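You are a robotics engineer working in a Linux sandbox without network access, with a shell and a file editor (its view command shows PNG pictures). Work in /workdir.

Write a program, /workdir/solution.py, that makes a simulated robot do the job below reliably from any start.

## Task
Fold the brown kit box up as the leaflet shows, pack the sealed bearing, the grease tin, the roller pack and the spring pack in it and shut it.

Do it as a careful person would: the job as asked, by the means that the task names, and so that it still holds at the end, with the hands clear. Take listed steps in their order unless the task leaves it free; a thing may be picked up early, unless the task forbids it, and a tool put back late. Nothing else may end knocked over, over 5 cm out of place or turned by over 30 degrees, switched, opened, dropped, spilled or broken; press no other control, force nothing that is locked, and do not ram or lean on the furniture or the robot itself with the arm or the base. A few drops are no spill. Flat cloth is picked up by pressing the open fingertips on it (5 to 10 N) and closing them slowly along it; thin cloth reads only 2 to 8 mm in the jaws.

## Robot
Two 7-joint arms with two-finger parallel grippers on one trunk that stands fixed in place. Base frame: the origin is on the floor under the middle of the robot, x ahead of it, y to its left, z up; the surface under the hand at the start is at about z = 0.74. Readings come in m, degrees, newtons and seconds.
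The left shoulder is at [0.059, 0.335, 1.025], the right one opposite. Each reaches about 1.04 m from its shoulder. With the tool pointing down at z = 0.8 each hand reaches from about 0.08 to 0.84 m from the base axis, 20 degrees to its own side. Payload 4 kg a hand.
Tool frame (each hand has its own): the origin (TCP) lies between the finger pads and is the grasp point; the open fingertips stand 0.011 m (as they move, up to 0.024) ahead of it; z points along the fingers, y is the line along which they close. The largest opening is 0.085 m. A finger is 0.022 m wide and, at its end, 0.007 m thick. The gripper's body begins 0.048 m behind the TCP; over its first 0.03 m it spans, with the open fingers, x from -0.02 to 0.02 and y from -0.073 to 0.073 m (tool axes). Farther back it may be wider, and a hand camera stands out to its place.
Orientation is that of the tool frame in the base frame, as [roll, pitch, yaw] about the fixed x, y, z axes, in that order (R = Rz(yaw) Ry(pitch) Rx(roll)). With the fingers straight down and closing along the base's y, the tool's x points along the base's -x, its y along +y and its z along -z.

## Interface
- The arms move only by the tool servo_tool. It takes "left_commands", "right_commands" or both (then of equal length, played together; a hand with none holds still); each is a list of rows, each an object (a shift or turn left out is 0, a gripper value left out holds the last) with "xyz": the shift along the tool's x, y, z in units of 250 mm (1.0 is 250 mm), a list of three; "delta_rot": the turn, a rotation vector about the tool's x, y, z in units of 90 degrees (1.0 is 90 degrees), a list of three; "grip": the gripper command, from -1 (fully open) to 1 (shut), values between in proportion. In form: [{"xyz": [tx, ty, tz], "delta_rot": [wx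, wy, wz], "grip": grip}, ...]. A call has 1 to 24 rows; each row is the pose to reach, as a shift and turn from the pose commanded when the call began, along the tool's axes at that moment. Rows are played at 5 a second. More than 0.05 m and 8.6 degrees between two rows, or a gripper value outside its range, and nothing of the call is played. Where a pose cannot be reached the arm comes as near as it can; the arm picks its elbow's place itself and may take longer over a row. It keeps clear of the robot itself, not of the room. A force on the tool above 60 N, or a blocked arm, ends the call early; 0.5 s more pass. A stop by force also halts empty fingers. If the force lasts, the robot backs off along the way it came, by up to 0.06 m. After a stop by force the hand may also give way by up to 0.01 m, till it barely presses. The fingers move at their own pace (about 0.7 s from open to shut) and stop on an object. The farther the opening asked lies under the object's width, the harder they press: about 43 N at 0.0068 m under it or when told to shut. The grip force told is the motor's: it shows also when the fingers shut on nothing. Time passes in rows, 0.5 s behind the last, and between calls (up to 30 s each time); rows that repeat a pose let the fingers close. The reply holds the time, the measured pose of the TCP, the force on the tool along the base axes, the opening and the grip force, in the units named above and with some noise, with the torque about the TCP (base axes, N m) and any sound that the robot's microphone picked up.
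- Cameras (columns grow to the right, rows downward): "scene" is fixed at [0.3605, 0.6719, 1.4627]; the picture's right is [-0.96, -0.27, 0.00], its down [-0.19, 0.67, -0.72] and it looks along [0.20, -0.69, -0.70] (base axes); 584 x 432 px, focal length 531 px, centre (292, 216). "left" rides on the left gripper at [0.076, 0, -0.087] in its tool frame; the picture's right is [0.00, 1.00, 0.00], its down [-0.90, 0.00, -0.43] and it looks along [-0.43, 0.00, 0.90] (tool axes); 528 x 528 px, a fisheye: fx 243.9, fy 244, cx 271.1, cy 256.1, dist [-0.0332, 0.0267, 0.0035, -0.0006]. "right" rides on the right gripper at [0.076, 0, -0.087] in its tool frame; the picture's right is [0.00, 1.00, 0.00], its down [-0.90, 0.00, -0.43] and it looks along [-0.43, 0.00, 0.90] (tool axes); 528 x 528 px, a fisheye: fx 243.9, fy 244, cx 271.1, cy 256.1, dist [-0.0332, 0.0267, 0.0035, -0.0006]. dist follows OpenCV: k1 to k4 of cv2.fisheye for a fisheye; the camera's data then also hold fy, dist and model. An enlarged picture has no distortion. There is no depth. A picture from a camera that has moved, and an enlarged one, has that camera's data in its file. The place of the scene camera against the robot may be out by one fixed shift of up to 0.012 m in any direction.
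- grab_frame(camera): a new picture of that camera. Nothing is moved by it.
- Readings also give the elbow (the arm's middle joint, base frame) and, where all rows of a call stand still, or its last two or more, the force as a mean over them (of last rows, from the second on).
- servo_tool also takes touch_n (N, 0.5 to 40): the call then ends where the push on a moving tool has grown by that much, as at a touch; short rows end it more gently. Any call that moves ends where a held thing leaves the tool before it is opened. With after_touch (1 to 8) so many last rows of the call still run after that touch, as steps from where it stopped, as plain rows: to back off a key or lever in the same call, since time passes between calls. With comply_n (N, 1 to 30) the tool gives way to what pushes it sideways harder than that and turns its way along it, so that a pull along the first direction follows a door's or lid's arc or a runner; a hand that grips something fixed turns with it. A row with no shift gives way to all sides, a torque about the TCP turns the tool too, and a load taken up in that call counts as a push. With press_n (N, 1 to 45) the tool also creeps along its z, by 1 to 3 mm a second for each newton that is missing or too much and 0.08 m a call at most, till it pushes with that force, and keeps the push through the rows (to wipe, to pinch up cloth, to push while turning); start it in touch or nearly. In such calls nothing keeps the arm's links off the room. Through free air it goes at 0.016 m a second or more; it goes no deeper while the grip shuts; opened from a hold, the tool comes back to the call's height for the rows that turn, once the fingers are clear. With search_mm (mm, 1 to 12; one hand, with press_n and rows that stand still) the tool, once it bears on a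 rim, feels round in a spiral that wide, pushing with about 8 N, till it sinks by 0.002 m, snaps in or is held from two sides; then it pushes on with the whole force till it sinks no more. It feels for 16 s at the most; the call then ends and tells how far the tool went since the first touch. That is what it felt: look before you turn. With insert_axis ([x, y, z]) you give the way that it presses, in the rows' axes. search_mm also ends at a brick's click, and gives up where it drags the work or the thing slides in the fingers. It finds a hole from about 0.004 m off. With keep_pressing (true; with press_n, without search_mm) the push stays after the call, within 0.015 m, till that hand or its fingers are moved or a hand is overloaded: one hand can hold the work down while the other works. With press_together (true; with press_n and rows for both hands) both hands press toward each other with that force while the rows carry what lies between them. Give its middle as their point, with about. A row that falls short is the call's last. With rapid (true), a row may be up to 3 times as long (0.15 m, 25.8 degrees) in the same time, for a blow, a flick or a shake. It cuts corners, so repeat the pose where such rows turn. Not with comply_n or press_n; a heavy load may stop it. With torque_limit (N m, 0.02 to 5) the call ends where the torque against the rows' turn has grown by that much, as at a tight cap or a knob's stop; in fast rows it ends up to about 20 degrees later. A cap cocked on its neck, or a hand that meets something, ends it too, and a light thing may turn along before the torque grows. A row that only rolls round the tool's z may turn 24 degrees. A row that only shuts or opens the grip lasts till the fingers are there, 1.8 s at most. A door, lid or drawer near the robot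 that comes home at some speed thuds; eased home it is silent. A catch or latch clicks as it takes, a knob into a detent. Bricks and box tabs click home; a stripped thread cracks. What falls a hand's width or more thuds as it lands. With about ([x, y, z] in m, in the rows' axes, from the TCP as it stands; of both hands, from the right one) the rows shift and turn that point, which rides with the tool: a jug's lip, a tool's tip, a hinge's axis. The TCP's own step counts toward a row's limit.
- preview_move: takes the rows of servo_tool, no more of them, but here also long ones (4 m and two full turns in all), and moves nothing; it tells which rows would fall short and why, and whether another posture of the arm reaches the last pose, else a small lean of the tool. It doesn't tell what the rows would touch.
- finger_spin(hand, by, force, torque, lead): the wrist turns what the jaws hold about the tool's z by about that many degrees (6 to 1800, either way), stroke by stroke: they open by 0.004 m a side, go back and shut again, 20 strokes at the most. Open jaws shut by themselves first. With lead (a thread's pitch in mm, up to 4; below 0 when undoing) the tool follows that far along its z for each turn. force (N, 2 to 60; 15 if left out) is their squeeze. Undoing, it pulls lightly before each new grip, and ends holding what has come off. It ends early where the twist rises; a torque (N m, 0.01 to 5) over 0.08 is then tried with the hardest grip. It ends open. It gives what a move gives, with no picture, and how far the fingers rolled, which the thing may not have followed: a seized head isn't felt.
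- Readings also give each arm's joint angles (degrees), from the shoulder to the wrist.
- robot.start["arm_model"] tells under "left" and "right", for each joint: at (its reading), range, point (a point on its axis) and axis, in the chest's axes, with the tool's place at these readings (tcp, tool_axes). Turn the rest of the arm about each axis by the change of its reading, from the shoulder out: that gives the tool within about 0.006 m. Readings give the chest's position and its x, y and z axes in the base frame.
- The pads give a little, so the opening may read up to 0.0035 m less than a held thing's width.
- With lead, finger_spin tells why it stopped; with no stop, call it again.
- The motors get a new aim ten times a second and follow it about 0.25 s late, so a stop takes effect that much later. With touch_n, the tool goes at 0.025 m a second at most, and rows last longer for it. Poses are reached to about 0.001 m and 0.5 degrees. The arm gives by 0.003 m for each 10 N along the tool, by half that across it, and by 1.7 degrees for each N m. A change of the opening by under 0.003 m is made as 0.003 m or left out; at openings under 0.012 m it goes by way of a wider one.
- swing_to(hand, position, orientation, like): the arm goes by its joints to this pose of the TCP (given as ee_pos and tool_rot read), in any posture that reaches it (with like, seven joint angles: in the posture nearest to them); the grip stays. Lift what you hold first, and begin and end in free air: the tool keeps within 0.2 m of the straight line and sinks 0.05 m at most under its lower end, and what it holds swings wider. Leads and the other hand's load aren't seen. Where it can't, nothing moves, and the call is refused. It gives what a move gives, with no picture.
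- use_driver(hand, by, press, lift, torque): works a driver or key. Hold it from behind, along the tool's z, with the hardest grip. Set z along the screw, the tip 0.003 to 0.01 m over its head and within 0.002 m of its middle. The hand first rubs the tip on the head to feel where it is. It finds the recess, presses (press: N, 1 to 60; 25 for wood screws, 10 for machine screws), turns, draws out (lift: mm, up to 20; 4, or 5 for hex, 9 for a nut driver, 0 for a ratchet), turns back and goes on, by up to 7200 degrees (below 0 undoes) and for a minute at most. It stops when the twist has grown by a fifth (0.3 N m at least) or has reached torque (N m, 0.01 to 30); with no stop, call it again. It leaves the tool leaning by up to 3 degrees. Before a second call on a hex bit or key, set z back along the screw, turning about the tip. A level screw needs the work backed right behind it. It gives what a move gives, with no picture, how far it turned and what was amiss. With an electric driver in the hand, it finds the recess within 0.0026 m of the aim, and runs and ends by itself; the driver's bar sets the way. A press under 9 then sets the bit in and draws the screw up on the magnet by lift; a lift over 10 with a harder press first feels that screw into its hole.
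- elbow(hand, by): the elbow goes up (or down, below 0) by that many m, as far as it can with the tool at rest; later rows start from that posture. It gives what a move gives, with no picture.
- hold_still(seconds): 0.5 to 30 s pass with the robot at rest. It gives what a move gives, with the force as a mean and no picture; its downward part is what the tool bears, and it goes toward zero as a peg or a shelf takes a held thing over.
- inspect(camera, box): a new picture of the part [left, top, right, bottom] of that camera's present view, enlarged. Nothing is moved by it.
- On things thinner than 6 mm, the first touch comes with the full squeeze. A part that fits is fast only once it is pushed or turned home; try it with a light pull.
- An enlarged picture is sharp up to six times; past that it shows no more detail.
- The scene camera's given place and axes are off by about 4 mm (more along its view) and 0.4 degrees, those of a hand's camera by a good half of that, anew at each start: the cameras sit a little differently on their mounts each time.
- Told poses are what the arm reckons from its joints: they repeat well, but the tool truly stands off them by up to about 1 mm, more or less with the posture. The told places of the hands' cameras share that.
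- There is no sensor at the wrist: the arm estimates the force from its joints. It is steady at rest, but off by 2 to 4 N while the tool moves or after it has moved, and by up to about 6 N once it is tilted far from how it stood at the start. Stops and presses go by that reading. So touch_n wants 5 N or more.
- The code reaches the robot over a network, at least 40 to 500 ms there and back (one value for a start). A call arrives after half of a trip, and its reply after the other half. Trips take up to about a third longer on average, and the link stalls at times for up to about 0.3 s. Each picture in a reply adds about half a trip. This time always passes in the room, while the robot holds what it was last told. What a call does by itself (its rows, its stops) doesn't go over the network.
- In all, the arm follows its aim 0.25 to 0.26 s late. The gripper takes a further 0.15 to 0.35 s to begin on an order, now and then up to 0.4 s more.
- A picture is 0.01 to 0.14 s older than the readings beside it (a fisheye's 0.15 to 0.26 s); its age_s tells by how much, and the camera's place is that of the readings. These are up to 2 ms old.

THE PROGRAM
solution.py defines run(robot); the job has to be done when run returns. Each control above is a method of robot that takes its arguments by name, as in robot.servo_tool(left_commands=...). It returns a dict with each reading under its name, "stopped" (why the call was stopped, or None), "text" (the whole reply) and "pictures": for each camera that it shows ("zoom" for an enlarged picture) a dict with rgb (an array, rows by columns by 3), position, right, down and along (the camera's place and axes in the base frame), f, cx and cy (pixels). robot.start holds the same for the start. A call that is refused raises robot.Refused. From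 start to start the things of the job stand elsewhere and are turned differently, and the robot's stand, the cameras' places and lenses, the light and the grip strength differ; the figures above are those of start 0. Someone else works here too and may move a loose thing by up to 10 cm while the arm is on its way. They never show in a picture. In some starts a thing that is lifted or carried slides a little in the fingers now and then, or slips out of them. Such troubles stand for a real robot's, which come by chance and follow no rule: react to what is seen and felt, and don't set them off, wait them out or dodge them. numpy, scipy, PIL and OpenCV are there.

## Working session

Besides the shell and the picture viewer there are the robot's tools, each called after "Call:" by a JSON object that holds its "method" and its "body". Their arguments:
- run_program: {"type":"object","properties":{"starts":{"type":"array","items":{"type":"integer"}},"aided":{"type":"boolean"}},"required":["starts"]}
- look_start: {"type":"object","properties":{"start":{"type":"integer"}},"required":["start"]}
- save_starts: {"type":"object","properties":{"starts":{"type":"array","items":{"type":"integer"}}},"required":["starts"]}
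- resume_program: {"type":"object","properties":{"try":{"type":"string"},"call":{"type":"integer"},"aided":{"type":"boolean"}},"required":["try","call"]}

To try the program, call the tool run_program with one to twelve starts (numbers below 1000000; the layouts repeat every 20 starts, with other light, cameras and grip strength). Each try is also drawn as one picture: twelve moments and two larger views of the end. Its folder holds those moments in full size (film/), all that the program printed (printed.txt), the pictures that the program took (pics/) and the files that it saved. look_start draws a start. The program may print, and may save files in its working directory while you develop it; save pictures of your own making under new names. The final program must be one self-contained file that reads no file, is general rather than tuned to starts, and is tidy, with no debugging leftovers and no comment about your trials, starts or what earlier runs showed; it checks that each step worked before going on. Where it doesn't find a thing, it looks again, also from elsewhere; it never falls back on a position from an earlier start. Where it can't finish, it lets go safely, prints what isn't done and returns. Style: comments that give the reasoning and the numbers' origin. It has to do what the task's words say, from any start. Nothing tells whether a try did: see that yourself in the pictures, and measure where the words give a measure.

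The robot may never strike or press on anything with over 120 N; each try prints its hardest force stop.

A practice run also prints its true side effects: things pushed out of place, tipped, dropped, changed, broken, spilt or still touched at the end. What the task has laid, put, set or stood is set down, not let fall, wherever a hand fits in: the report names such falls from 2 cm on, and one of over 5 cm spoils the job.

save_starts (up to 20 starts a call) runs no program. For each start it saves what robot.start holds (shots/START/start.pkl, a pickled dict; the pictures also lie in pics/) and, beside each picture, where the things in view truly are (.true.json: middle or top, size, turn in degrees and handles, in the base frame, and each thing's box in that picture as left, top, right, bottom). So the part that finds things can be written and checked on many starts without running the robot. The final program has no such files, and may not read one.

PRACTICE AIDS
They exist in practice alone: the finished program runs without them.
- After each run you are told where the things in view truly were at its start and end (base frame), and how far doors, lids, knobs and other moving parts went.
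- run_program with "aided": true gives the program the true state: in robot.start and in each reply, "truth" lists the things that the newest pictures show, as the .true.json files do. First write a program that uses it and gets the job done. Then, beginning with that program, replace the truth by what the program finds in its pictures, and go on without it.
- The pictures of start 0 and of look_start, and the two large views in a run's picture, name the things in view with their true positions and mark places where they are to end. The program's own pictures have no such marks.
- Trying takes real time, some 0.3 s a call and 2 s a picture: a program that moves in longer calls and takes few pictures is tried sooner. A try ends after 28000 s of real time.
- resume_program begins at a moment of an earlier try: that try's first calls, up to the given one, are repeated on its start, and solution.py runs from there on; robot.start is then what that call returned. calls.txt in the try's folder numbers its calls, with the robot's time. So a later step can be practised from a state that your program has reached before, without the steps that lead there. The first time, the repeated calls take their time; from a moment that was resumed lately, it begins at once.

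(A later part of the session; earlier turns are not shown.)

```bash
cd /workdir; cat p1_core.py p4_plan.py
```

```text
"""Fold the kit box as its leaflet shows, pack the four parts and shut it.

Lengths are in mm and angles in degrees.  "World" is the base frame with z counted
from the bench top.  The box frame stands on the bench under the middle of the box's
floor: v runs from the lid to the front wall, u across the box, away from the robot.
"""
from collections import namedtuple

import cv2
import numpy as np
from scipy.optimize import least_squares
from scipy.spatial.transform import Rotation

BENCH = np.array([0.0, 0.0, 740.0])     # the bench top in the base frame
HANDS = ("left", "right")
OPEN, SHUT = 85.0, 0.0                  # openings of the jaws


class Trouble(Exception):
    """A step cannot be finished; the text says what is left undone."""


def sin(a):
    return np.sin(np.radians(a))


def cos(a):
    return np.cos(np.radians(a))


def turn(axis, a):
    """Rotation matrix of a degrees about a unit axis."""
    x, y, z = axis
    k = np.array([[0, -z, y], [z, 0, -x], [-y, x, 0]], float)
    return np.eye(3) + sin(a) * k + (1 - cos(a)) * k @ k


X, Y, Z = np.eye(3)


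def wrap(a, period=360.0):
    return (a + period / 2) % period - period / 2


# ------------------------------------------------------------------ moving the hands

Pose = namedtuple("Pose", "p R w")      # TCP, tool axes, opening


def down(azimuth=0.0, lean_u=0.0, lean_v=0.0):
    """Tool axes with the fingers down, the camera toward azimuth (0: +u, 90: +v) and
    the wrist leaning toward +u and +v.  The jaws close across the azimuth."""
    return turn(Y, lean_u) @ turn(X, -lean_v) @ turn(Z, azimuth) @ np.diag([1.0, -1.0, -1.0])


def tip_ahead(w):
    """How far the fingertips stand ahead of the TCP at opening w: they ride on 57 mm
    links, from 11 mm when open to 24 mm when shut."""
    def link(opening):
        return np.sqrt(57.15 ** 2 - (opening / 2 - 5.3) ** 2)
    return 11 + 0.95 * (link(w) - link(OPEN))


def tip(point, axes, w=SHUT, finger=0):
    """The pose that puts a fingertip at point: the end of the pad on the tool's +y or -y
    side (finger 1 or -1), or the middle between the two (0)."""
    return Pose(np.array(point, float) - axes @ (0, finger * w / 2, tip_ahead(w)), axes, w)


def shifted(pose, by):
    return pose._replace(p=pose.p + by)


def turn_between(a, b):
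    """The rotation vector from pose a to pose b, in a's axes."""
    return Rotation.from_matrix(a.R.T @ b.R).as_rotvec(degrees=True)


def between(a, b, share):
    return Pose(a.p + (b.p - a.p) * share,
                a.R @ Rotation.from_rotvec(turn_between(a, b) * share, degrees=True).as_matrix(),
                a.w + (b.w - a.w) * share)


class Frame(namedtuple("Frame", "x y yaw")):
    """A frame that lies on the bench; it converts points and poses."""

    @property
    def R(self):
        return turn(Z, self.yaw)

    def world(self, what):
        if isinstance(what, Pose):
            return Pose(self.world(what.p), self.R @ what.R, what.w)
        return np.asarray(what, float) @ self.R.T + (self.x, self.y, 0)

    def local(self, what):
        if isinstance(what, Pose):
            return Pose(self.local(what.p), self.R.T @ what.R, what.w)
        return (np.asarray(what, float) - (self.x, self.y, 0)) @ self.R

    def toward(self, other, share):
        return Frame(*(np.array(self) + (np.array(other) - self) * share))


WORLD = Frame(0.0, 0.0, 0.0)


def apart(a, b):
    return np.hypot(a.x - b.x, a.y - b.y)


class Arms:
    """Plays paths of absolute poses.  The robot's rows count from the pose last
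    commanded, so that pose is kept here as the aim."""

    def __init__(self, robot):
        self.robot = robot
        self.reply = robot.start
        self.aim = {hand: self.measured(hand) for hand in HANDS}
        self.heard = ""

    def measured(self, hand):
        r = self.reply
        return Pose(np.array(r[hand + "_ee_pos"]) * 1000 - BENCH,
                    Rotation.from_euler("xyz", r[hand + "_tool_rot"], degrees=True).as_matrix(),
                    min(r[hand + "_opening"] * 1000, OPEN))

    def force(self, hand):
        return np.array(self.reply[hand + "_contact_force"])

    def lag(self, hand):
        """How far something keeps the tool from its aim: 2 to 3 N for each mm."""
        return self.measured(hand).p - self.aim[hand].p

    def take_reading_as_aim(self, hand):
        self.aim[hand] = self.measured(hand)._replace(w=self.aim[hand].w)

    def swing(self, hand, pose, like):
        self.reply = self.robot.swing_to(
            hand=hand, position=((pose.p + BENCH) / 1000).tolist(), like=like,
            orientation=Rotation.from_matrix(pose.R).as_euler("xyz", degrees=True).tolist())
        self.aim[hand] = pose._replace(w=self.aim[hand].w)

    def cut(self, paths, step, step_turn):
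        """Cuts the paths into rows of at most step mm and step_turn degrees; the hands
        reach their n-th waypoints together."""
        rows = {hand: [self.aim[hand]] for hand in paths}
        for i in range(max(map(len, paths.values()))):
            legs = {hand: (rows[hand][-1], path[min(i, len(path) - 1)]) for hand, path in paths.items()}
            n = max(max(np.linalg.norm(b.p - a.p) / step, np.linalg.norm(turn_between(a, b)) / step_turn, 1)
                    for a, b in legs.values())
            n = int(np.ceil(n - 1e-6))
            for hand, (a, b) in legs.items():
                rows[hand] += [between(a, b, (k + 1) / n) for k in range(n)]
        return {hand: poses[1:] for hand, poses in rows.items()}

    def commands(self, hand, poses):
        aim = self.aim[hand]
        rows = [{"xyz": (aim.R.T @ (pose.p - aim.p) / 250).tolist(),
                 "delta_rot": (turn_between(aim, pose) / 90).tolist()} for pose in poses]
        if any(abs(pose.w - aim.w) > 1e-6 for pose in poses):
            for row, pose in zip(rows, poses):
                row["grip"] = float(np.clip(1 - 2 * pose.w / OPEN, -1, 1))
        return rows

    def move(self, frame, step=35.0, step_turn=7.0, settle=0, touch=None, carrying=False, **paths):
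        """Moves the hands through waypoints given in frame, e.g. left=[a, b], right=[c], and stands
        for settle more rows.  False if a push of touch N ended it, or the load left the jaws."""
        paths = {hand: [frame.world(pose) for pose in path] for hand, path in paths.items()}
        rows = {hand: poses + poses[-1:] * settle for hand, poses in self.cut(paths, step, step_turn).items()}
        while any(rows.values()):
            # 22 rows of 7 degrees keep a call's turn under the half turn that a row can name.
            part = {hand: poses[:22] for hand, poses in rows.items()}
            orders = {hand + "_commands": self.commands(hand, poses) for hand, poses in part.items()}
            self.reply = self.robot.servo_tool(**orders, **({"touch_n": touch} if touch else {}))
            self.heard += "".join(line for line in self.reply["text"].split("\n") if line.startswith("heard"))
            stopped = self.reply["stopped"]
            if not stopped:
                for hand in part:
                    self.aim[hand], rows[hand] = part[hand][-1], rows[hand][22:]
                continue
            reached = np.argmin(sum(np.array([np.linalg.norm(pose.p - self.measured(hand).p) for pose in poses])
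                                    for hand, poses in part.items()))
            for hand in part:
                self.aim[hand] = self.measured(hand)._replace(w=part[hand][reached].w)
            if "left the tool" in stopped and not carrying:
                # Card that slides through the jaws is part of folding it.
                rest = {hand: poses[reached + 1:] or poses[-1:] for hand, poses in rows.items()}
                rows = self.cut(rest, step, step_turn)
            elif touch or "left the tool" in stopped:
                return False
            else:
                raise Trouble("a move was stopped: " + stopped)
        return True


# ------------------------------------------------------------------ poses at the box, and room for them

def on_lid(back, lid, along, off=0.0, u=0.0):
    """The point so far along the lid and off its inner face, for these angles of the back
    wall's and the lid's creases."""
    slope = back + lid
    return np.array([u, -86.5 - 49 * cos(back) - along * cos(slope) + off * sin(slope),
                     1.5 + 49 * sin(back) + along * sin(slope) + off * cos(slope)])


def wing_grip(s, back, lid, fold, w, short=0.0):
    """Jaws on the wing of side s, 20 mm from its crease, or so far short of that.  They come
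    from the lid's free end along the crease, turned 6 degrees outward to pass the flap, so
    that rolling the wrist folds the wing."""
    along, inward = np.array([0, -cos(60), sin(60)]), np.array([0, sin(60), cos(60)])
    wing = s * cos(fold) * X + sin(fold) * inward
    z, x = -(along * cos(6) + wing * sin(6)), s * (wing * cos(6) - along * sin(6))
    return tip(on_lid(back, lid, 128, u=s * 77) + 20 * wing - short * z, np.column_stack([x, np.cross(z, x), z]), w)


def wing_pusher(s, u, back, lid, off):
    """A shut finger beside the wing of side s.  The two wrists lean apart."""
    return tip(on_lid(back, lid, 115, off, s * u), down(0, s * 13, -20 if s > 0 else 0))


def hand_balls(pose):
    """Centres and radii of balls that enclose the gripper, its camera and the wrist, as the
    other hand's camera shows them."""
    t, y = tip_ahead(pose.w), pose.w / 2
    balls = [(0, 0, -80, 34), (0, 0, -105, 39), (0, 0, -135, 40), (82, 0, -100, 27), (55, 0, -122, 18),
             (-42, 0, -112, 26)] + [(0, 0, z, 42) for z in range(-165, -290, -40)]
    for s in (1, -1):
        balls += [(x, s * (y + 3.5), t - z, 7) for x in (-5, 5) for z in (7, 24)]
        balls += [(0, s * (y + 11), t - 42, 15), (0, s * (0.75 * y + 24), t - 62, 16),
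                  (0, s * (0.35 * y + 44), -72, 18), (56, s * 20, -157, 30)]
    balls = np.array(balls + [(0, 0, -309, 52)], float)     # the last one is the wrist joint
    return pose.p + balls[:, :3] @ pose.R.T, balls[:, 3]


SHOULDER = {"left": np.array([59.0, 335, 285]), "right": np.array([59.0, -335, 285])}


def overreach(hand, wrist):
    """How far the wrist lies outside the range in which the elbow is neither stretched (735 mm
    from the shoulder, by the arm's model) nor doubled up (245 mm)."""
    distance = np.linalg.norm(wrist - SHOULDER[hand], axis=-1)
    return np.maximum(np.maximum(distance - 715, 280 - distance), 0)


def intrusion(bench, centres, radii):
    """How far balls reach into tall things.  The leaflet leans back by 20 degrees, and
    nothing on the bench is higher than its 270 mm."""
    height = centres[..., 2]
    depth = radii + 12 - look_up(bench.clear_of_tall, centres) - height * sin(20)
    return np.maximum(depth * (height - radii < 280), 0).max(-1)


def patch(u, v):
    """Points 16 mm apart or less that cover a rectangle of the bench."""
    return with_z(np.stack(np.meshgrid(*(np.linspace(a, b, int(np.ceil((b - a) / 16)) + 1) for a, b in (u, v))),
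                           -1).reshape(-1, 2), 0)


# What a stage of the job needs: the hands' outermost poses, the ground that the card covers,
# the ground that fingers sweep, and the ground where a part could not be picked up.
Needs = namedtuple("Needs", "poses card fingers shadow")
LID_GROUND = np.vstack([patch((-117, 117), (-290, -140)), patch((-70, 70), (-338, -290))])
LID_NEEDS = Needs(
    [("right", tip((0, -365, 14), down(0, 0, -45))), ("right", tip((0, -110, 36), down(0, 0, -30))),
     ("right", tip((60, -113, 26), down(-90), 44)), ("left", tip((15, 83, 22), down(0, 15), 40))]
    + [("right", wing_grip(s, back, 0, 0, 70, short)) for s in SIDE for back, short in ((28, 87), (60, 0))]
    + [("right" if s > 0 else "left", wing_pusher(s, *stop))
       for s in SIDE for stop in ((130, 44, 20, 0), (85, 90, 62, 29))],
    np.vstack([patch((-85, 85), (-140, 88)), LID_GROUND]),
    patch((-20, 20), (-385, -338)),
    np.vstack([patch((-115, 115), (-140, 125)), patch((-150, 150), (-375, -140))]))
TRAY_NEEDS = Needs(
    [("left", tip((s * 137, 0, 0), down(90, s * 3), OPEN, s)) for s in SIDE]
    + [("left", tip((140, 0, 15), down(90, 3))), ("left", tip((0, 200, 3), down(0, 0, 30), 34, -1)),
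       ("right", tip((40, 0, 3), down(0, 10, -35))), ("left", tip((123, 97, 26), down(90), 44, -1)),
       ("right", tip((123, -97, 26), down(-90), 44, 1))],
    np.vstack([patch((-129, 129), (-140, 142)), patch((-78, 78), (142, 191)), LID_GROUND]),
    np.vstack([patch((-165, 165), (-16, 16)), patch((-20, 20), (191, 235))]),
    np.zeros((0, 3)))


def in_the_way(parts, ground):
    return [part for part in parts if np.linalg.norm(ground[:, :2] - part[1:3], axis=1).min() < part.kind.radius + 8]


def ground_needed(now, place, stages):
    """The ground that the box sweeps on its way from now to place, and that the stages need there."""
    return np.vstack([now.toward(place, share).world(stages[0].card) for share in np.linspace(0.125, 1, 8)]
                     + [place.world(np.vstack(needs[2:])) for needs in stages])


def place_cost(bench, now, place, stages):
    """What speaks against doing the stages with the box at place, in mm of dragging it."""
    flaws = 0.0
    for needs, weight in zip(stages, (1, 0.2)):     # the box can be moved again for a later stage
        for hand, pose in needs.poses:
            centres, radii = hand_balls(pose)
            centres = place.world(centres)
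            flaws += weight * (overreach(hand, centres[-1]) + intrusion(bench, centres, radii))
        flaws += weight * max(0, 8 - look_up(bench.clear, place.world(needs.fingers)).min())
    swept = np.vstack([now.toward(place, share).world(stages[0].card) for share in (0.25, 0.5, 0.75, 1)])
    flaws += max(0, min(8, look_up(bench.clear, now.world(stages[0].card)).min()) - look_up(bench.clear, swept).min())
    # The floor has to lie on the bench, and the lid's first half too.
    flaws += max(0, 10 - look_up(bench.inside, place.world(patch((-82, 82), (-135, 110)))).min())
    # The wrists' roll allows 15 degrees of yaw at most.
    flaws += 10 * max(0, abs(place.yaw) - 15)
    way = apart(place, now) + 3 * abs(place.yaw - now.yaw)
    moved = in_the_way(bench.parts, ground_needed(now, place, stages))
    return 40 * flaws + way + 60 * (way > 0) + 3 * abs(place.yaw) + 120 * len(moved)


def best_place(bench, now, stages):
    """Where the box should lie for the stages: now, if moving it gains nothing."""
    def score(trial):
        return -place_cost(bench, now, Frame(**trial), stages)

    seeds = sorted((dict(x=x, y=y, yaw=0.0) for x in range(400, 581, 30) for y in range(-20, 221, 40)), key=score)
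    places = [Frame(**climb(score, seed, dict(x=16, y=16, yaw=6), 3)) for seed in seeds[-2:] + [now._asdict()]]
    return min([now] + places, key=lambda place: place_cost(bench, now, place, stages))


def parking_spot(bench, part, hand, ground):
    """The nearest spot for a part that is off the given ground and leaves room for the jaws."""
    taken = np.zeros(GRID.shape[:2], bool)
    cells = np.rint((ground[:, :2] - CORNER) / CELL).astype(int)
    taken[cells[:, 0].clip(0, taken.shape[0] - 1), cells[:, 1].clip(0, taken.shape[1] - 1)] = True
    others = covered([part_points(other, 0) for other in bench.parts if other is not part])
    room = np.min([distance_from(taken) - part.kind.radius - 16, distance_from(others) - 60, bench.inside - 36,
                   bench.clear - 48, bench.clear_of_tall - 70, -overreach(hand, GRID + 520 * Z)], 0)
    cost = np.linalg.norm(GRID[..., :2] - part[1:3], axis=2) - 40 * room
    return GRID[np.unravel_index(np.argmin(cost), cost.shape)]


def solid_points(box, parts):
    """Points on the card and on the parts, for a hand to keep clear of."""
    points = [part_points(part, part.kind.height) for part in parts]
    for name, (R, t) in placements(box).items():
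        corners = PANELS[name].outline
        points.append((patch(*zip(corners.min(0), corners.max(0))) + CARD / 2 * Z) @ R.T + t)
    points = np.vstack(points)
    return points[points[:, 2] > 8]


def clearance(centres, radii, points):
    return (np.linalg.norm(centres[:, None] - points, axis=2) - radii[:, None]).min(initial=100.0)


GRIP_HEIGHT = 5.0                       # of the fingertips above a part's underside


def best_grip(bench, box, part):
    """The hand, and the frame at the part, in which upright jaws have most room round it."""
    points = solid_points(box, [other for other in bench.parts if apart(other, part) > 25])
    azimuths = range(-180, 180, 15) if part.kind is ROUND else wrap(part.yaw + np.array([0, 180]))

    def cost(hand, frame):
        centres, radii = hand_balls(frame.world(tip((0, 0, GRIP_HEIGHT), down(), part.kind.width + 16)))
        # The wrist's roll ends about where the camera faces the arm's own shoulder.
        outward = np.degrees(np.arctan2(*(np.array(part[1:3]) - SHOULDER[hand][:2])[::-1]))
        flaws = (overreach(hand, centres[-1]) + intrusion(bench, centres, radii)
                 + max(0, abs(frame.yaw - outward) - 135) + max(0, 8 - clearance(centres, radii, points)))
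        return 40 * flaws + 0.2 * abs(frame.yaw) + abs(part.y - SHOULDER[hand][1])

    return min(((hand, Frame(part.x, part.y, float(a))) for hand in HANDS for a in azimuths), key=lambda c: cost(*c))


def carrying_height(box, part, start, end):
    """The lowest height of the fingertips at which hand and part pass over the box."""
    points = solid_points(box, [])
    for height in range(40, 250, 15):
        centres, radii = hand_balls(tip((0, 0, height), down(), part.kind.width))
        centres = np.vstack([centres, with_z(rim(part.kind.outline, 12.0)[0], height - GRIP_HEIGHT)])
        radii = np.pad(radii, (0, len(centres) - len(radii)))
        # The points lie 16 mm apart, so the card between them may be 4 mm nearer.
        if all(clearance(start.toward(end, share).world(centres), radii, points) > 16
               for share in np.linspace(0, 1, 40)):
            break
    return height
```

```bash
cd /workdir; cat p5_job.py
```

```text
# ------------------------------------------------------------------ the job

class Missed(Exception):
    """A hand did not meet what it expected; it backs out, looks and tries again."""


class Worker:
    """Looking, holding and carrying: what the steps of the job have in common."""

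    def __init__(self, robot):
        self.robot, self.arms = robot, Arms(robot)
        self.mounts = {hand: np.zeros(6) for hand in HANDS}
        self.box = self.bench = self.place = None
        self.stages = []                # the needs of the stages that are still to come
        self.loaded = None              # the hand that carries a part

    @property
    def frame(self):
        return Frame(self.box["x"], self.box["y"], self.box["yaw"])

    def move(self, **how):
        return self.arms.move(self.frame, **how)

    def pose(self, hand):
        return self.frame.local(self.arms.aim[hand])

    def jaws(self, hand, w):
        """Sets the jaws, waits for them (up to 1.1 s in all) and returns their reading."""
        self.arms.move(WORLD, **{hand: [self.arms.aim[hand]._replace(w=w)]}, settle=4)
        return self.arms.measured(hand).w

    def lower(self, hand, *path):
        """Goes where there should be room, gently enough to stop if there is none."""
        if not self.move(**{hand: path}, touch=10):
            raise Missed

    def free_height(self):
        """Where fingertips pass over all of the box."""
        return max(110.0, box_height(self.box) + 35)

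    def rise(self, height):
        aims = self.arms.aim
        lifts = {hand: height - (aim.p + aim.R[:, 2] * tip_ahead(aim.w))[2] for hand, aim in aims.items()}
        if max(lifts.values()) > 1:
            self.arms.move(WORLD, **{hand: [shifted(aims[hand], lift * Z)] for hand, lift in lifts.items() if lift > 1})

    # ---- looking

    def pictures(self, hands=HANDS):
        for hand in hands:
            if np.linalg.norm(self.arms.lag(hand)) > 2:     # in free air, so the aim was not reached
                self.arms.take_reading_as_aim(hand)
        return [Picture(self.robot.grab_frame(camera=hand)["pictures"][hand], self.mounts[hand]) for hand in hands]

    def view_from(self, x, y, z, azimuth=0.0, lean=0.0):
        """Pictures with the two hands at mirrored places over the bench."""
        self.arms.move(WORLD, settle=2, **{hand: [Pose(np.array([x, s * y, z], float), down(s * azimuth, lean), OPEN)]
                                           for hand, s in zip(HANDS, (1, -1))})
        return self.pictures()

    def views(self):
        """Ever more pictures of the whole bench; leaning by 25 degrees, a camera looks straight down."""
        self.rise(self.free_height() if self.box else 200)
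        pictures = self.view_from(480, 240, 270)
        for place in ((380, 200, 300, 0, -25), (520, 380, 320, 0, -25), (330, 330, 280, 0, -10), (520, 130, 320, 0, -25)):
            pictures = pictures + self.view_from(*place)
            yield pictures

    def find_box(self):
        """Finds the flat blank, whose known outline then tells how the cameras sit on their mounts."""
        for hand, s in (("right", -1), ("left", 1)):
            # This posture, elbow up and the wrist's roll mid-way, serves the whole job.
            self.arms.swing(hand, Pose(np.array([380.0, s * 200, 300]), down(0, -25), OPEN),
                            [-s * 15, 10, 0, 115, 0, 35, -s * 15])
        for pictures in self.views():
            box = find_blank(pictures)
            if box:
                pictures = pictures + self.view_from(480, 130, 200, 90) + self.view_from(490, 135, 180) + [
                    Picture(self.robot.start["pictures"][hand], self.mounts[hand]) for hand in HANDS]
                box, support = refine(box, pictures, mounts=list(self.mounts.values()))
                if support > 500 and misfit(box, pictures) < 0.03:
                    self.box = box
                    return
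        raise Trouble("the kit box was not found")

    def survey(self):
        """Finds the box, the four parts and all else on the bench anew."""
        for pictures in self.views():
            box = track(self.box, pictures)
            if box:
                self.box, self.bench = box, Bench(pictures, box)
                if len(self.bench.parts) == 4:
                    return
        if not box or not self.bench.parts:
            raise Trouble("the box and its parts were not found again")

    def look(self, *moved):
        """Takes the hands off and finds the box, and the angles of the creases that were worked."""
        self.rise(self.free_height())
        # Seen from one place, a panel's edge lies in the same line at two angles; hence the offset.
        height = max(175, box_height(self.box) + 125)
        self.move(left=[tip((-50, 120, height), down(), OPEN)],
                  right=[tip((-130, -150, height), down(0, -15), OPEN)], settle=2)
        box = track(self.box, self.pictures(), moved)
        if not box:
            box = next(filter(None, (track(self.box, pictures, moved) for pictures in self.views())), None)
        if not box:
            raise Trouble("the box is not as expected")
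        self.box = box

    def insist(self, undone, step, done, creases=(), tries=4):
        """Repeats a step until what is seen and felt afterwards shows that it is done."""
        for _ in range(tries):
            if self.stages and self.off_place() > 35:
                self.arrange()
            if done():
                return
            try:
                step()
            except Missed:
                self.let_go()
            self.look(*creases)
        if not done():
            raise Trouble(undone)

    # ---- holding

    def press(self, hand, spot, axes, force):
        """Holds the card down with a shut finger, so that the finger feels force (box axes)."""
        # The finger's end measures 22 by 14 mm; when it leans, a corner touches first.
        height = CARD + 11 * abs(axes[2, 0]) + 7 * abs(axes[2, 1])
        self.move(**{hand: [tip((*spot, 100), axes), tip((*spot, 65), axes)]})
        self.lower(hand, tip((*spot, height + 6), axes))
        self.jaws(hand, SHUT)
        tare = self.arms.force(hand)
        self.move(**{hand: [tip((*spot, height - force[2] / 4), axes)]}, step=5, settle=2)
        # A stretched arm is half as stiff as a bent one, so the push is set by feel.
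        for _ in range(8):
            excess = self.frame.R.T @ (self.arms.force(hand) - tare) - force
            if abs(excess).max() < 2.5:
                return
            self.move(**{hand: [shifted(self.pose(hand), np.clip(excess / 1.8, -6, 6))]}, step=5, settle=2)
        if excess[2] < -force[2] / 3:
            raise Missed

    def let_go(self):
        """Sets down what is carried, and opens jaws that hold something."""
        if self.loaded:
            aim = self.arms.aim[self.loaded]
            self.arms.move(WORLD, **{self.loaded: [shifted(aim, (15 - aim.p[2]) * Z)]}, touch=7)
            self.loaded = None
        for hand in HANDS:
            w = self.arms.measured(hand).w
            if w > self.arms.aim[hand].w + 1.5:
                self.jaws(hand, min(w + 14, OPEN))

    # ---- carrying

    def carry(self, part, target, floor=0.0):
        """Takes a part to the frame target.  False if it was not there or slipped on the way."""
        height = max(150, self.free_height())
        self.rise(height)
        hand, grip = best_grip(self.bench, self.box, part)
        other, s = ("right", -1) if hand == "left" else ("left", 1)
        self.arms.move(WORLD, **{other: [Pose(np.array([430.0, s * 380, 290]), down(), OPEN)]})
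        open_w, shut_w = part.kind.width + 16, part.kind.width - 10

        def at(height, w):
            return tip((0, 0, height), down(), w)

        def travel(start, end, height, w, **how):
            # By shares, as the hand may have to turn the long way round.
            return self.arms.move(WORLD, **how, **{hand: [start.toward(end, share).world(at(height, w))
                                                          for share in (0.25, 0.5, 0.75, 1)]})

        def set_down(frame, ground):
            """Returns how much too high the part was stopped."""
            self.arms.move(frame, **{hand: [at(ground + GRIP_HEIGHT - 2, shut_w)]}, touch=7, carrying=True)
            return self.arms.measured(hand).p[2] - at(ground + GRIP_HEIGHT, shut_w).p[2]

        aim = self.arms.aim[hand]
        travel(Frame(*aim.p[:2], np.degrees(np.arctan2(aim.R[1, 0], aim.R[0, 0]))), grip, height, open_w, settle=2)
        near = [seen for seen in find_parts(self.pictures([hand]), self.box, self.bench.outline)
                if seen.kind is part.kind and apart(seen, part) < 15]
        if not near:
            return False
        turned = wrap(near[0].yaw - part.yaw, 180) if part.kind is PACK else 0
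        grip = Frame(near[0].x, near[0].y, grip.yaw + turned)
        base = CARD * (abs(self.frame.local((part.x, part.y, 0))).max() < 80)
        self.arms.move(grip, **{hand: [at(height, open_w), at(60 if base else 45, open_w)]})
        if (not self.arms.move(grip, **{hand: [at(base + GRIP_HEIGHT, open_w)]}, touch=8)
                or abs(self.jaws(hand, shut_w) - part.kind.width) > 5):
            self.jaws(hand, open_w)
            return False
        self.loaded = hand
        height = carrying_height(self.box, part, grip, target)
        kept = (self.arms.move(grip, **{hand: [at(height, shut_w)]}, step=20, carrying=True)
                and travel(grip, target, height, shut_w, step=25, carrying=True)
                and self.arms.measured(hand).w > shut_w + 3)
        if kept and set_down(target, floor) > 14 and self.arms.measured(hand).w > shut_w + 3:
            # It has come down on something as high as a part, so it goes back.
            kept = False
            if self.arms.move(target, **{hand: [at(height, shut_w)]}, carrying=True):
                travel(target, grip, height, shut_w, step=25, carrying=True)
                set_down(grip, base)
        self.loaded = None
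        self.jaws(hand, part.kind.width + 9)
        return kept

    # ---- making room

    def off_place(self):
        """How far the box lies from where it should; a degree moves its ends by 4 mm."""
        now = self.frame
        return apart(now, self.place) + 4 * abs(now.yaw - self.place.yaw)

    def drag(self):
        """Slides the box to its place by its near side."""
        def grip(z, w=50):
            return tip((-81.5, 0, z), down(90), w)

        start = self.frame
        self.move(left=[grip(120), grip(65)], right=[tip((-60, -290, 200), down(), OPEN)])
        self.lower("left", grip(20))
        self.move(left=[grip(20, 8)], step=5, settle=1)
        if not 1 < self.jaws("left", SHUT) < 7:
            raise Missed
        held = {hand: self.pose(hand) for hand in HANDS}    # the right hand keeps its distance
        self.arms.move(WORLD, step=12, step_turn=3, settle=2, **{
            hand: [start.toward(self.place, share).world(pose) for share in np.linspace(0.1, 1, 10)]
            for hand, pose in held.items()})
        self.box.update(self.place._asdict())
        self.jaws("left", 50)

    def arrange(self):
        """Moves parts out of the way, and then the box to where the hands have room and reach.
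        Flat, it offers no hold, so its near side has to be folded where it lies."""
        handle = self.box["near side"] > 55
        for _ in range(10):
            self.survey()
            self.place = best_place(self.bench, self.frame, self.stages)
            ground = ground_needed(self.frame, self.place, self.stages)
            if not handle:
                self.place = self.frame
                ground = np.vstack([ground, self.frame.world(patch((-165, -129), (-16, 16)))])
            blocking = in_the_way(self.bench.parts, ground)
            if blocking:
                part = blocking[0]
                hand, grip = best_grip(self.bench, self.box, part)
                spot = parking_spot(self.bench, part, hand, np.vstack([ground, *faces(self.box)]))
                self.carry(part, Frame(spot[0], spot[1], grip.yaw))
                continue
            self.look()
            if self.off_place() > 12:
                try:
                    self.drag()
                except Missed:
                    self.let_go()
                self.look()
            if self.off_place() <= 12:
                return
        raise Trouble("no room was found to work on the box")
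```

```bash
cd /workdir; cat p6_steps.py
```

```text
def jaws_between(inner, outer):
    """Jaws that close along v, with the ends of their pads at these two places (v, z)."""
    dv, dz = np.subtract(outer, inner)
    return tip((0, *outer), down(0, 0, np.degrees(np.arctan2(-dz, dv))), min(np.hypot(dv, dz), OPEN), -1)


# Packs along the back and round parts along the front, 10 mm clear of where the wings and
# the flap come down and with room for a finger between the two rows.
SLOTS = [(PACK, 34, -38), (PACK, -34, -38), (ROUND, 33, 22), (ROUND, -33, 22)]


class Job(Worker):
    """The leaflet's steps.  A crease is elastic up to 9 degrees and keeps 0.56 of what it is bent
    beyond that, so most panels have to be bent well past where they are to stay."""

    def __init__(self, robot):
        super().__init__(robot)
        self.pinched = set()            # the panels whose fold the jaws have felt
        self.seated = False

    def run(self):
        self.find_box()
        self.stages = [TRAY_NEEDS, LID_NEEDS]
        for s in (-1, 1):
            side = SIDE[s] + " side"
            self.arrange()
            self.insist(f"the {side} is not up", lambda: self.fold_side(s), lambda: self.box[side] > 62, [side], 6)
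        for e in (1, -1):
            for s in (-1, 1):
                ear = f"{SIDE[s]} {END[e]} ear"
                self.insist(f"the {ear} is not in", lambda: self.fold_ear(s, e), lambda: self.box[ear] > 70, [ear])
        front = ["front wall", "inner wall"]
        self.insist("the front wall is not up", self.raise_front, lambda: self.box["front wall"] > 35, front, 6)
        self.insist("the inner wall is not rolled in", self.roll_front, lambda: "inner wall" in self.pinched, front)
        self.insist("the tabs are not in their slots", self.seat_tabs, lambda: self.seated)
        self.stages = [LID_NEEDS]
        self.arrange()
        lid = ["back wall", "lid"]
        self.insist("the back wall is not raised", self.raise_lid, lambda: self.box["back wall"] > 15, lid)
        self.stages = []
        for s in (1, -1):
            wing = SIDE[s] + " wing"
            self.insist(f"the {wing} is not folded", lambda: self.fold_wing(s), lambda: self.box[wing] > 35, lid + [wing])
        self.insist("the flap is not folded", self.fold_flap, lambda: self.box["flap"] > 35, lid + ["flap"])
        self.pack()
        self.look()
        self.insist("the lid is not bent", self.bend_lid, lambda: self.box["lid"] > 10, lid)
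        self.insist("the wings are not in", self.tuck_wings, lambda: self.lid_gap() < 40, lid + ["far wing", "near wing"])
        self.insist("the flap is not in", self.tuck_flap, lambda: self.lid_gap() < 16, lid + ["flap"])
        self.insist("the lid is not shut", self.press_lid, lambda: self.lid_gap() < 3, lid)
        self.rise(200)

    def lid_gap(self):
        """By how many degrees the lid stands open."""
        return 180 - self.box["back wall"] - self.box["lid"]

    # ---- the tray

    def fold_side(self, s):
        """Lifts a side's edge with a rubber pad, or, once it stands high enough, bends it over."""
        name, holder, axes = SIDE[s] + " side", down(0, -s * 10, -35), down(90, s * 3)
        start, w = self.box[name], OPEN if self.box[name] < 25 else SHUT

        def finger(out, z):
            return tip((s * (81.5 + out), 0, z), axes, w, s)

        self.move(left=[shifted(finger(55, 120), 120 * Y)], right=[tip((-s * 40, -70, 110), holder)])
        self.move(left=[finger(55, 70)], right=[tip((-s * 40, 0, 100), holder)])
        # The holding finger stands in line with the other's push, or the blank would turn.
        self.press("right", (-s * 40, 0), holder, (-s * 4, 0, 24))
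        if w == OPEN:
            # The edge lies 48 mm from the crease; aiming 8 mm short of that gives the pad its grip.
            arc = [finger(r * cos(a), r * sin(a) - 1 - 2 * (a == 0)) for a, r in (
                (0, 39.5), (10, 40), (20, 40), (30, 40.5), (45, 41.5), (58, 42.5), (70, 43.5)) if a >= start - 8]
            height = max(-2, 48 * sin(start) - 7)
            self.lower("left", finger(53, max(height, 6)))
            self.move(left=[finger(53, height), arc[0]], step=5, settle=1)
            self.move(left=arc[1:], step=5)
            self.move(left=[finger(53, 43), finger(53, 70)], step=20)
            self.box[name] = 30.0
        else:
            def behind(a, r=37):        # the finger is 14 mm thick
                return finger(r * cos(a) + 7 + 1.5 * sin(a), 1.5 + r * sin(a) - 1.5 * cos(a))

            self.lower("left", finger(55.5, 15))
            # At about 147 degrees the ears would jam on the blank.
            self.move(left=[behind(35, 40), behind(55, 39), behind(70, 38), *map(behind, (90, 110, 128, 141))],
                      step=7, settle=1)
            self.move(left=[*map(behind, (128, 110, 90)), finger(24, 42), finger(24, 90)], step=15)
            self.box[name] = 70.0
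        self.move(left=[shifted(finger(24, 120), 120 * Y)], right=[tip((-s * 40, -70, 110), holder)])

    def pinch_ear(self, hand, s, e):
        """Hooks an ear round with one finger and pinches it flat against its side."""
        name = f"{SIDE[s]} {END[e]} ear"

        def finger(inward, beyond, w=44, z=26):     # from the corner of the floor
            return tip((s * (81.5 - inward), e * (83 + beyond), z), down(90 * e), w, -s * e)

        hook = [(27, 30)] if self.box[name] > 60 else [(-42, 14), (-25, 30), (-6, 40), (14, 36), (27, 20)]
        self.move(**{hand: [finger(*hook[0], z=100), finger(*hook[0], z=65)]})
        self.lower(hand, finger(*hook[0]))
        self.move(**{hand: [finger(*spot) for spot in hook[1:] + [(29, 0), (22, -18)]]}, step=10)
        self.move(**{hand: [finger(17, -21, 30), finger(12, -22, 19), finger(7.5, -22, 9)]}, step=4, settle=2)
        self.move(**{hand: [finger(22, -16, 40), finger(29, 2), finger(27, 22), finger(27, 22, z=100)]}, step=15)
        self.box[name] = 90.0

    def fold_ear(self, s, e):
        hand, other = HANDS[::e]
        holder = down(0, 0, -e * 20)
        self.move(**{hand: [tip((s * 80, e * 140, 130), down(90 * e), 44)], other: [tip((0, -e * 90, 130), holder)]})
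        self.press(other, (0, -e * 50), holder, (0, 0, 20))
        self.pinch_ear(hand, s, e)
        self.move(**{hand: [tip((0, e * 150, 130), down(90 * e), 44)], other: [tip((0, -e * 60, 110), holder)]})

    def raise_front(self):
        """Lifts the front panels' free edge a little; once a finger fits under it, swings them up."""
        R, t = placements(self.box)["inner wall"]
        edge = self.frame.local(R @ (0, 188, 0) + t)
        holder = down(0, 0, -25)

        def pad(v, z, lean=3, w=OPEN):
            return tip((0, v, z), down(0, 0, lean), w, -1)

        self.move(left=[pad(200, 120)], right=[tip((0, -30, 110), holder)])
        self.press("right", (0, -30), holder, (0, 3, 24))
        if edge[2] < 6:
            self.move(left=[pad(196, 35)])
            self.lower("left", pad(196, 6))
            self.move(left=[pad(196, -1), pad(180, -1.5)], step=5, settle=2)
            # Where the edge stopped the pad tells the preload that keeps it there.
            felt = 180 + (self.frame.R.T @ self.arms.lag("left"))[1] - 188.5
            self.move(left=[pad(v + felt, z) for v, z in ((180, 8), (178, 16), (174, 24), (168, 34))], step=5)
            self.move(left=[pad(v + felt, z) for v, z in ((174, 26), (180, 18), (184, 14), (192, 14), (200, 14))], step=4)
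            self.box["front wall"] = 6.0
        else:
            self.move(left=[pad(202, 35, 30, 34)], settle=2)
            self.lower("left", pad(200, 12, 30, 34))
            self.move(left=[pad(198, 3.5, 30, 34), pad(181, 3.5, 30, 34)], step=8)
            self.move(left=[pad(86.5 + 89 * cos(a), 1.5 + 89 * sin(a), lean, 34) for a, lean in (
                (10, 30), (20, 28), (35, 25), (50, 20), (70, 15), (88, 10))], step=8)
            # Against the ears the wall stops, and the next crease begins to bend.
            self.move(left=[pad(v, z, 5, 34) for v, z in ((72, 87), (60, 78), (54, 70))], step=6)
            self.move(left=[pad(v, z, 5, 34) for v, z in ((62, 80), (80, 88), (110, 86), (140, 78), (160, 74))], step=12)
            self.box.update({"front wall": 50.0, "wall top": 16.0, "inner wall": 6.0})
        self.move(left=[shifted(self.pose("left"), 60 * Z)], right=[tip((0, -35, 110), holder)])

    def roll_front(self):
        """Rolls the inner wall over the front ears and pinches it upright."""
        def hold(z, w):
            return tip((0, -84, z), down(-90), w)

        def finger(v, z):
            return tip((0, v, z), down(0, 0, 10))

        # The sides still lean out, which lifts the ears' tips into the roll.  Pressing the back
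        # ears down stands both sides upright and holds the box as well.
        self.move(left=[finger(165, 135)], right=[hold(110, OPEN)])
        self.lower("right", hold(62, OPEN))
        self.move(right=[hold(44, OPEN), hold(38, 78), hold(33, 72)], step=6, settle=2)
        self.lower("left", finger(165, 62))
        self.move(left=[finger(*spot) for spot in (
            (130, 76), (100, 84), (75, 84), (58, 72), (50, 56), (48, 44), (50, 34), (55, 26))], step=6)
        self.move(left=[finger(*spot) for spot in (
            (48, 46), (52, 60), (66, 74), (90, 82), (120, 82), (135, 82), (135, 125))], step=12)
        self.box.update({"front wall": 51.0, "wall top": 42.0, "inner wall": 27.0})
        # The outer finger backs the wall while the inner one follows the panel round.
        self.move(left=[jaws_between((130, 130), (165, 60)), jaws_between((115, 110), (145, 32))])
        for inner, outer in (((63, 106), 36), ((62, 80), 34), ((56, 68), 33), ((52, 56), 32), ((52, 45), 30),
                             ((55, 36), 27), ((61, 28), 24), ((68, 23), 21), ((75, 20), 19), ((81, 18), 18)):
            self.move(left=[jaws_between(inner, (87, outer))], step=8, settle=2)
        # The tabs now drag on the floor; a pinch near it brings them over their slots.
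        self.move(left=[jaws_between((62, 18), (98, 18))], settle=3)
        for inner, outer in (((62, 9), (98, 9)), ((66, 9), (88, 9)), ((70, 10), (88, 9)), ((74, 11), (88, 9)),
                             ((78, 11.5), (88, 10)), ((82, 11), (86, 10.5)), ((82, 7), (86, 7))):
            self.move(left=[jaws_between(inner, outer)], step=8, settle=2)
        if 6 < self.arms.measured("left").w < 12:       # two walls with the ears' gap between
            self.pinched.add("inner wall")
            self.box.update({"front wall": 90.0, "wall top": 80.0, "inner wall": 100.0, "far side": 90.0, "near side": 90.0})
        self.move(left=[jaws_between((68, 11), (98, 11)), jaws_between((55, 11), (108, 11))], step=8, settle=2)
        self.move(left=[shifted(self.pose("left"), 90 * Z)], right=[hold(37, OPEN), hold(70, OPEN)], step=15)

    def seat_tabs(self):
        """Presses on the wall's top until the tabs click into the floor."""
        self.arms.heard = ""
        self.move(left=[tip((0, 81, 100), down()), tip((0, 81, 66), down())], settle=3)
        tare = self.arms.force("left")[2]
        for z in range(54, 33, -4):
            self.move(left=[tip((0, 81, z), down())], step=4, settle=2)
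            if self.arms.force("left")[2] - tare > 24:
                break
        top = z + self.arms.lag("left")[2]
        self.seated = "click" in self.arms.heard or 46 < top < 53
        self.move(left=[tip((0, 81, 66), down())], step=8)
        self.box.update({"wall top": 90.0, "inner wall": 90.0})

    # ---- the lid

    def hold_wall(self, right):
        """The left hand grips the front wall, the wrist leaning out of the other's way."""
        def grip(z, w=40):
            return tip((15, 83, z), down(0, 15), w)

        self.move(left=[grip(120)], right=[right])
        self.move(left=[grip(65)])
        self.lower("left", grip(22))
        self.move(left=[grip(22, 8)], settle=1)
        if not 6 < self.jaws("left", SHUT) < 13:
            raise Missed

    def raise_lid(self):
        """Tips the tray so that a finger gets under the lid, and swings the back wall up by it."""
        self.hold_wall(tip((-40, -160, 130), down(-90), 44))
        for s in (-1, 1):               # holding them down has unbent the back ears, which would stop the wall
            self.pinch_ear("right", s, -1)
        self.move(right=[tip((0, -250, 130), down(-45), SHUT)])
        level, pivot, tilt = self.pose("left"), np.array([0, 88, 0]), turn(X, -9)

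        def under(back, lean):
            return tip(on_lid(back, 0, 175, -9), down(0, 0, lean))

        self.move(left=[Pose(pivot + tilt @ (level.p - pivot), tilt @ level.R, SHUT)],
                  right=[tip((0, -365, 110), down(0, 0, -45))])
        self.move(right=[tip((0, -360, 14), down(0, 0, -45)), tip((0, -310, 14), down(0, 0, -45))], step=25)
        self.move(left=[level], right=[under(12, -45)], step_turn=3, settle=1)
        self.move(right=[under(*stop) for stop in ((25, -45), (45, -40), (65, -30), (80, -25), (96, -20))], step=15, settle=1)
        self.move(right=[under(back, -30) for back in (80, 60, 45, 30, 20)] + [tip((0, -365, 85), down(0, 0, -30))], step=20)
        self.box.update({"back wall": 28.0, "lid": 0.0})
        self.let_go()

    def fold_wing(self, s):
        """Takes a wing between the jaws and turns it to 95 degrees: bent further, it would
        no longer press on the side wall, and only that keeps the lid shut."""
        name, rest = SIDE[s] + " wing", (self.box["back wall"], self.box["lid"])
        start = self.box[name]
        self.hold_wall(shifted(wing_grip(s, *rest, start, 70, 87), 60 * Z))
        self.move(right=[wing_grip(s, *rest, start, 70, 87)])
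        self.lower("right", wing_grip(s, *rest, start, 70))
        self.move(right=[wing_grip(s, 60, 0, start, 30)], step=20)
        self.move(right=[wing_grip(s, 60, 0, start, SHUT)], settle=3)
        if self.arms.measured("right").w > 1.5:
            self.move(right=[wing_grip(s, 60, 0, fold, SHUT) for fold in (45, 70, 95)], step_turn=5, settle=1)
            self.move(right=[wing_grip(s, 60, 0, 50, SHUT)], step_turn=5)
            self.box[name] = start = 50.0
        self.jaws("right", 40)
        self.move(right=[wing_grip(s, *rest, start, 50), wing_grip(s, *rest, start, 50, 87)])
        self.let_go()

    def fold_flap(self):
        """Takes the flap between the jaws and turns it to 105 degrees, lowering the lid meanwhile."""
        def grip(back, lid, fold, w=SHUT, out=15, slope=None):
            slope = back + lid + fold if slope is None else slope
            return tip(on_lid(back, lid, 163, u=-25) + out * np.array([0, -cos(slope), sin(slope)]),
                       down(0, 0, slope - 90), w)

        rest, start = (self.box["back wall"], self.box["lid"]), self.box["flap"]
        self.hold_wall(shifted(grip(*rest, start, OPEN, 90, 45 + start), 40 * Z))
        self.move(right=[grip(*rest, start, OPEN, 90, 45 + start)])
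        self.lower("right", grip(*rest, start, OPEN, 15, 45 + start))
        self.move(right=[grip(55, 0, start, 30)], step=20)
        self.move(right=[grip(55, 0, start)], settle=3)
        end = 55, 0, start
        if self.arms.measured("right").w > 1.5:
            self.move(right=[grip(back, 0, fold) for back, fold in ((50, 25), (42, 50), (36, 75), (30, 105))],
                      step_turn=5, settle=1)
            self.move(right=[grip(30, 0, 75), grip(30, 0, 52)], step_turn=5)
            end, self.box["flap"] = (30, 0, 52), 52.0
        self.jaws("right", 40)
        self.move(right=[grip(*end, 40, 90)])
        self.let_go()

    # ---- packing and shutting

    def pack(self):
        """Fills the slots; each round begins with a look at where all four parts now are."""
        for _ in range(12):
            self.survey()
            loose, empty = list(self.bench.parts), []
            for kind, u, v in SLOTS:
                slot = Frame(*self.frame.world((u, v, 0))[:2], self.frame.yaw)
                there = [part for part in loose if part.kind is kind and apart(part, slot) < 9]
                loose = [part for part in loose if not any(part is other for other in there)]
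                if not there:
                    empty.append((kind, slot))
            if not empty:
                return
            choices = [(part, slot) for kind, slot in empty for part in loose if part.kind is kind]
            if not choices:
                raise Trouble(f"a {empty[0][0].name} was not found")

            def rank(part, slot):
                # A part that has slipped into the box may lie in another's slot.
                blocked = any(apart(other, slot) < 50 for other in loose if other is not part)
                return blocked, apart(part, self.frame) > 90, part.kind is ROUND, apart(part, slot)

            self.carry(*min(choices, key=lambda choice: rank(*choice)), CARD)
        raise Trouble("not all parts are packed")

    def bend_lid(self):
        """Pushes the lid from behind until the back wall stands and the lid's own crease bends."""
        axes, rest = down(0, 0, -45), (self.box["back wall"], self.box["lid"])

        def behind(back, lid, off=-9):
            return tip(on_lid(back, lid, 135, off), axes)

        self.move(right=[tip((0, -380, self.free_height()), axes)])
        self.move(right=[tip((0, -370, 80), axes), behind(*rest, -30)])
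        self.move(right=[behind(*stop) for stop in ((45, 7), (65, 7), (88, 7), (90, 20), (90, 35), (90, 50))], step=15)
        self.move(right=[behind(*stop) for stop in ((80, 42), (60, 33), (40, 25), (25, 20))], step=20)
        self.move(right=[shifted(self.pose("right"), -70 * Y)])
        self.box.update({"back wall": 44.0, "lid": 20.0})

    def tuck_wings(self):
        """A finger on each side presses the wings in and leads the lid down by them."""
        def both(*stops):
            return {"left": [wing_pusher(-1, *stop) for stop in stops], "right": [wing_pusher(1, *stop) for stop in stops]}

        rest = self.box["back wall"], self.box["lid"]
        start = both((130, *rest, 0))
        above = self.free_height() - on_lid(*rest, 115)[2]
        self.move(left=[shifted(start["left"][0], above * Z + 150 * Y)])
        self.move(**{hand: [shifted(path[0], above * Z), path[0]] for hand, path in start.items()})
        self.move(**both((112, *rest, 0), (112, 60, 20, 18), (112, 78, 20, 18), (100, 80, 20, 24), (91, 82, 20, 28),
                         (85.5, 84, 20, 29), *((85.5, 90, lid, 29) for lid in (30, 42, 52, 62))), step=8, settle=1)
        self.move(**both((100, 90, 62, 29)), step=8)
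        self.box.update({"back wall": 87.0, "lid": 66.0, "far wing": 87.0, "near wing": 87.0})
        self.rise(self.free_height())
        self.move(left=[shifted(self.pose("left"), 150 * Y)])

    def back_up(self, left):
        """A finger of the right hand stands behind the back wall, so that the box cannot slide away."""
        axes = down(0, 0, -30)
        self.move(left=[left], right=[tip((0, -125, self.free_height()), axes)])
        self.move(right=[tip((0, -120, 70), axes)])
        self.lower("right", tip((0, -110, 36), axes))
        self.move(right=[tip((0, -95, 36), axes)], step=8)

    def tuck_flap(self):
        """An open finger's pad folds the flap in behind the front wall as it draws the lid down."""
        def pad(gap, fold, off=0.0):    # on the flap's outer face, 28 mm from its crease
            a = gap - fold
            return tip(on_lid(89, 91 - gap, 163) + 28 * np.array([0, cos(a), sin(a)])
                       + (1.5 + off) * np.array([0, -sin(a), cos(a)]), down(0, 0, 15), OPEN, -1)

        gap, fold = self.lid_gap(), self.box["flap"]
        self.back_up(pad(gap, fold, 60))
        self.move(left=[pad(gap, fold, 30), pad(gap, fold, 2)], step=15)
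        self.move(left=[pad(*stop) for stop in (
            (30, 65), (30, 80), (29, 92), (25, 102), (19, 106), (14, 105), (11, 103))], step=6, settle=1)
        self.move(left=[pad(11, 103, 10), pad(14, 103, 12)], right=[shifted(self.pose("right"), -20 * Y)], step=6)
        self.box.update({"back wall": 89.0, "lid": 80.0, "flap": 90.0})

    def press_lid(self):
        axes = down(0, 0, 15)
        self.back_up(tip((0, 60, 125), axes))
        self.move(left=[tip((0, 60, 85), axes)])
        self.move(left=[tip((0, 60, 50), axes)], step=4, settle=3)
        self.move(left=[tip((0, 60, 80), axes)], right=[shifted(self.pose("right"), -20 * Y)], step=8)
        self.box.update({"back wall": 90.0, "lid": 90.0})


def run(robot):
    job = Job(robot)
    try:
        job.run()
        print("The box is folded, packed and shut.")
    except (Trouble, robot.Refused) as trouble:
        print("Not done:", trouble)
        try:
            job.let_go()
            job.rise(230)
        except (Trouble, robot.Refused) as further:
            print("The hands could not be taken clear:", further)
```

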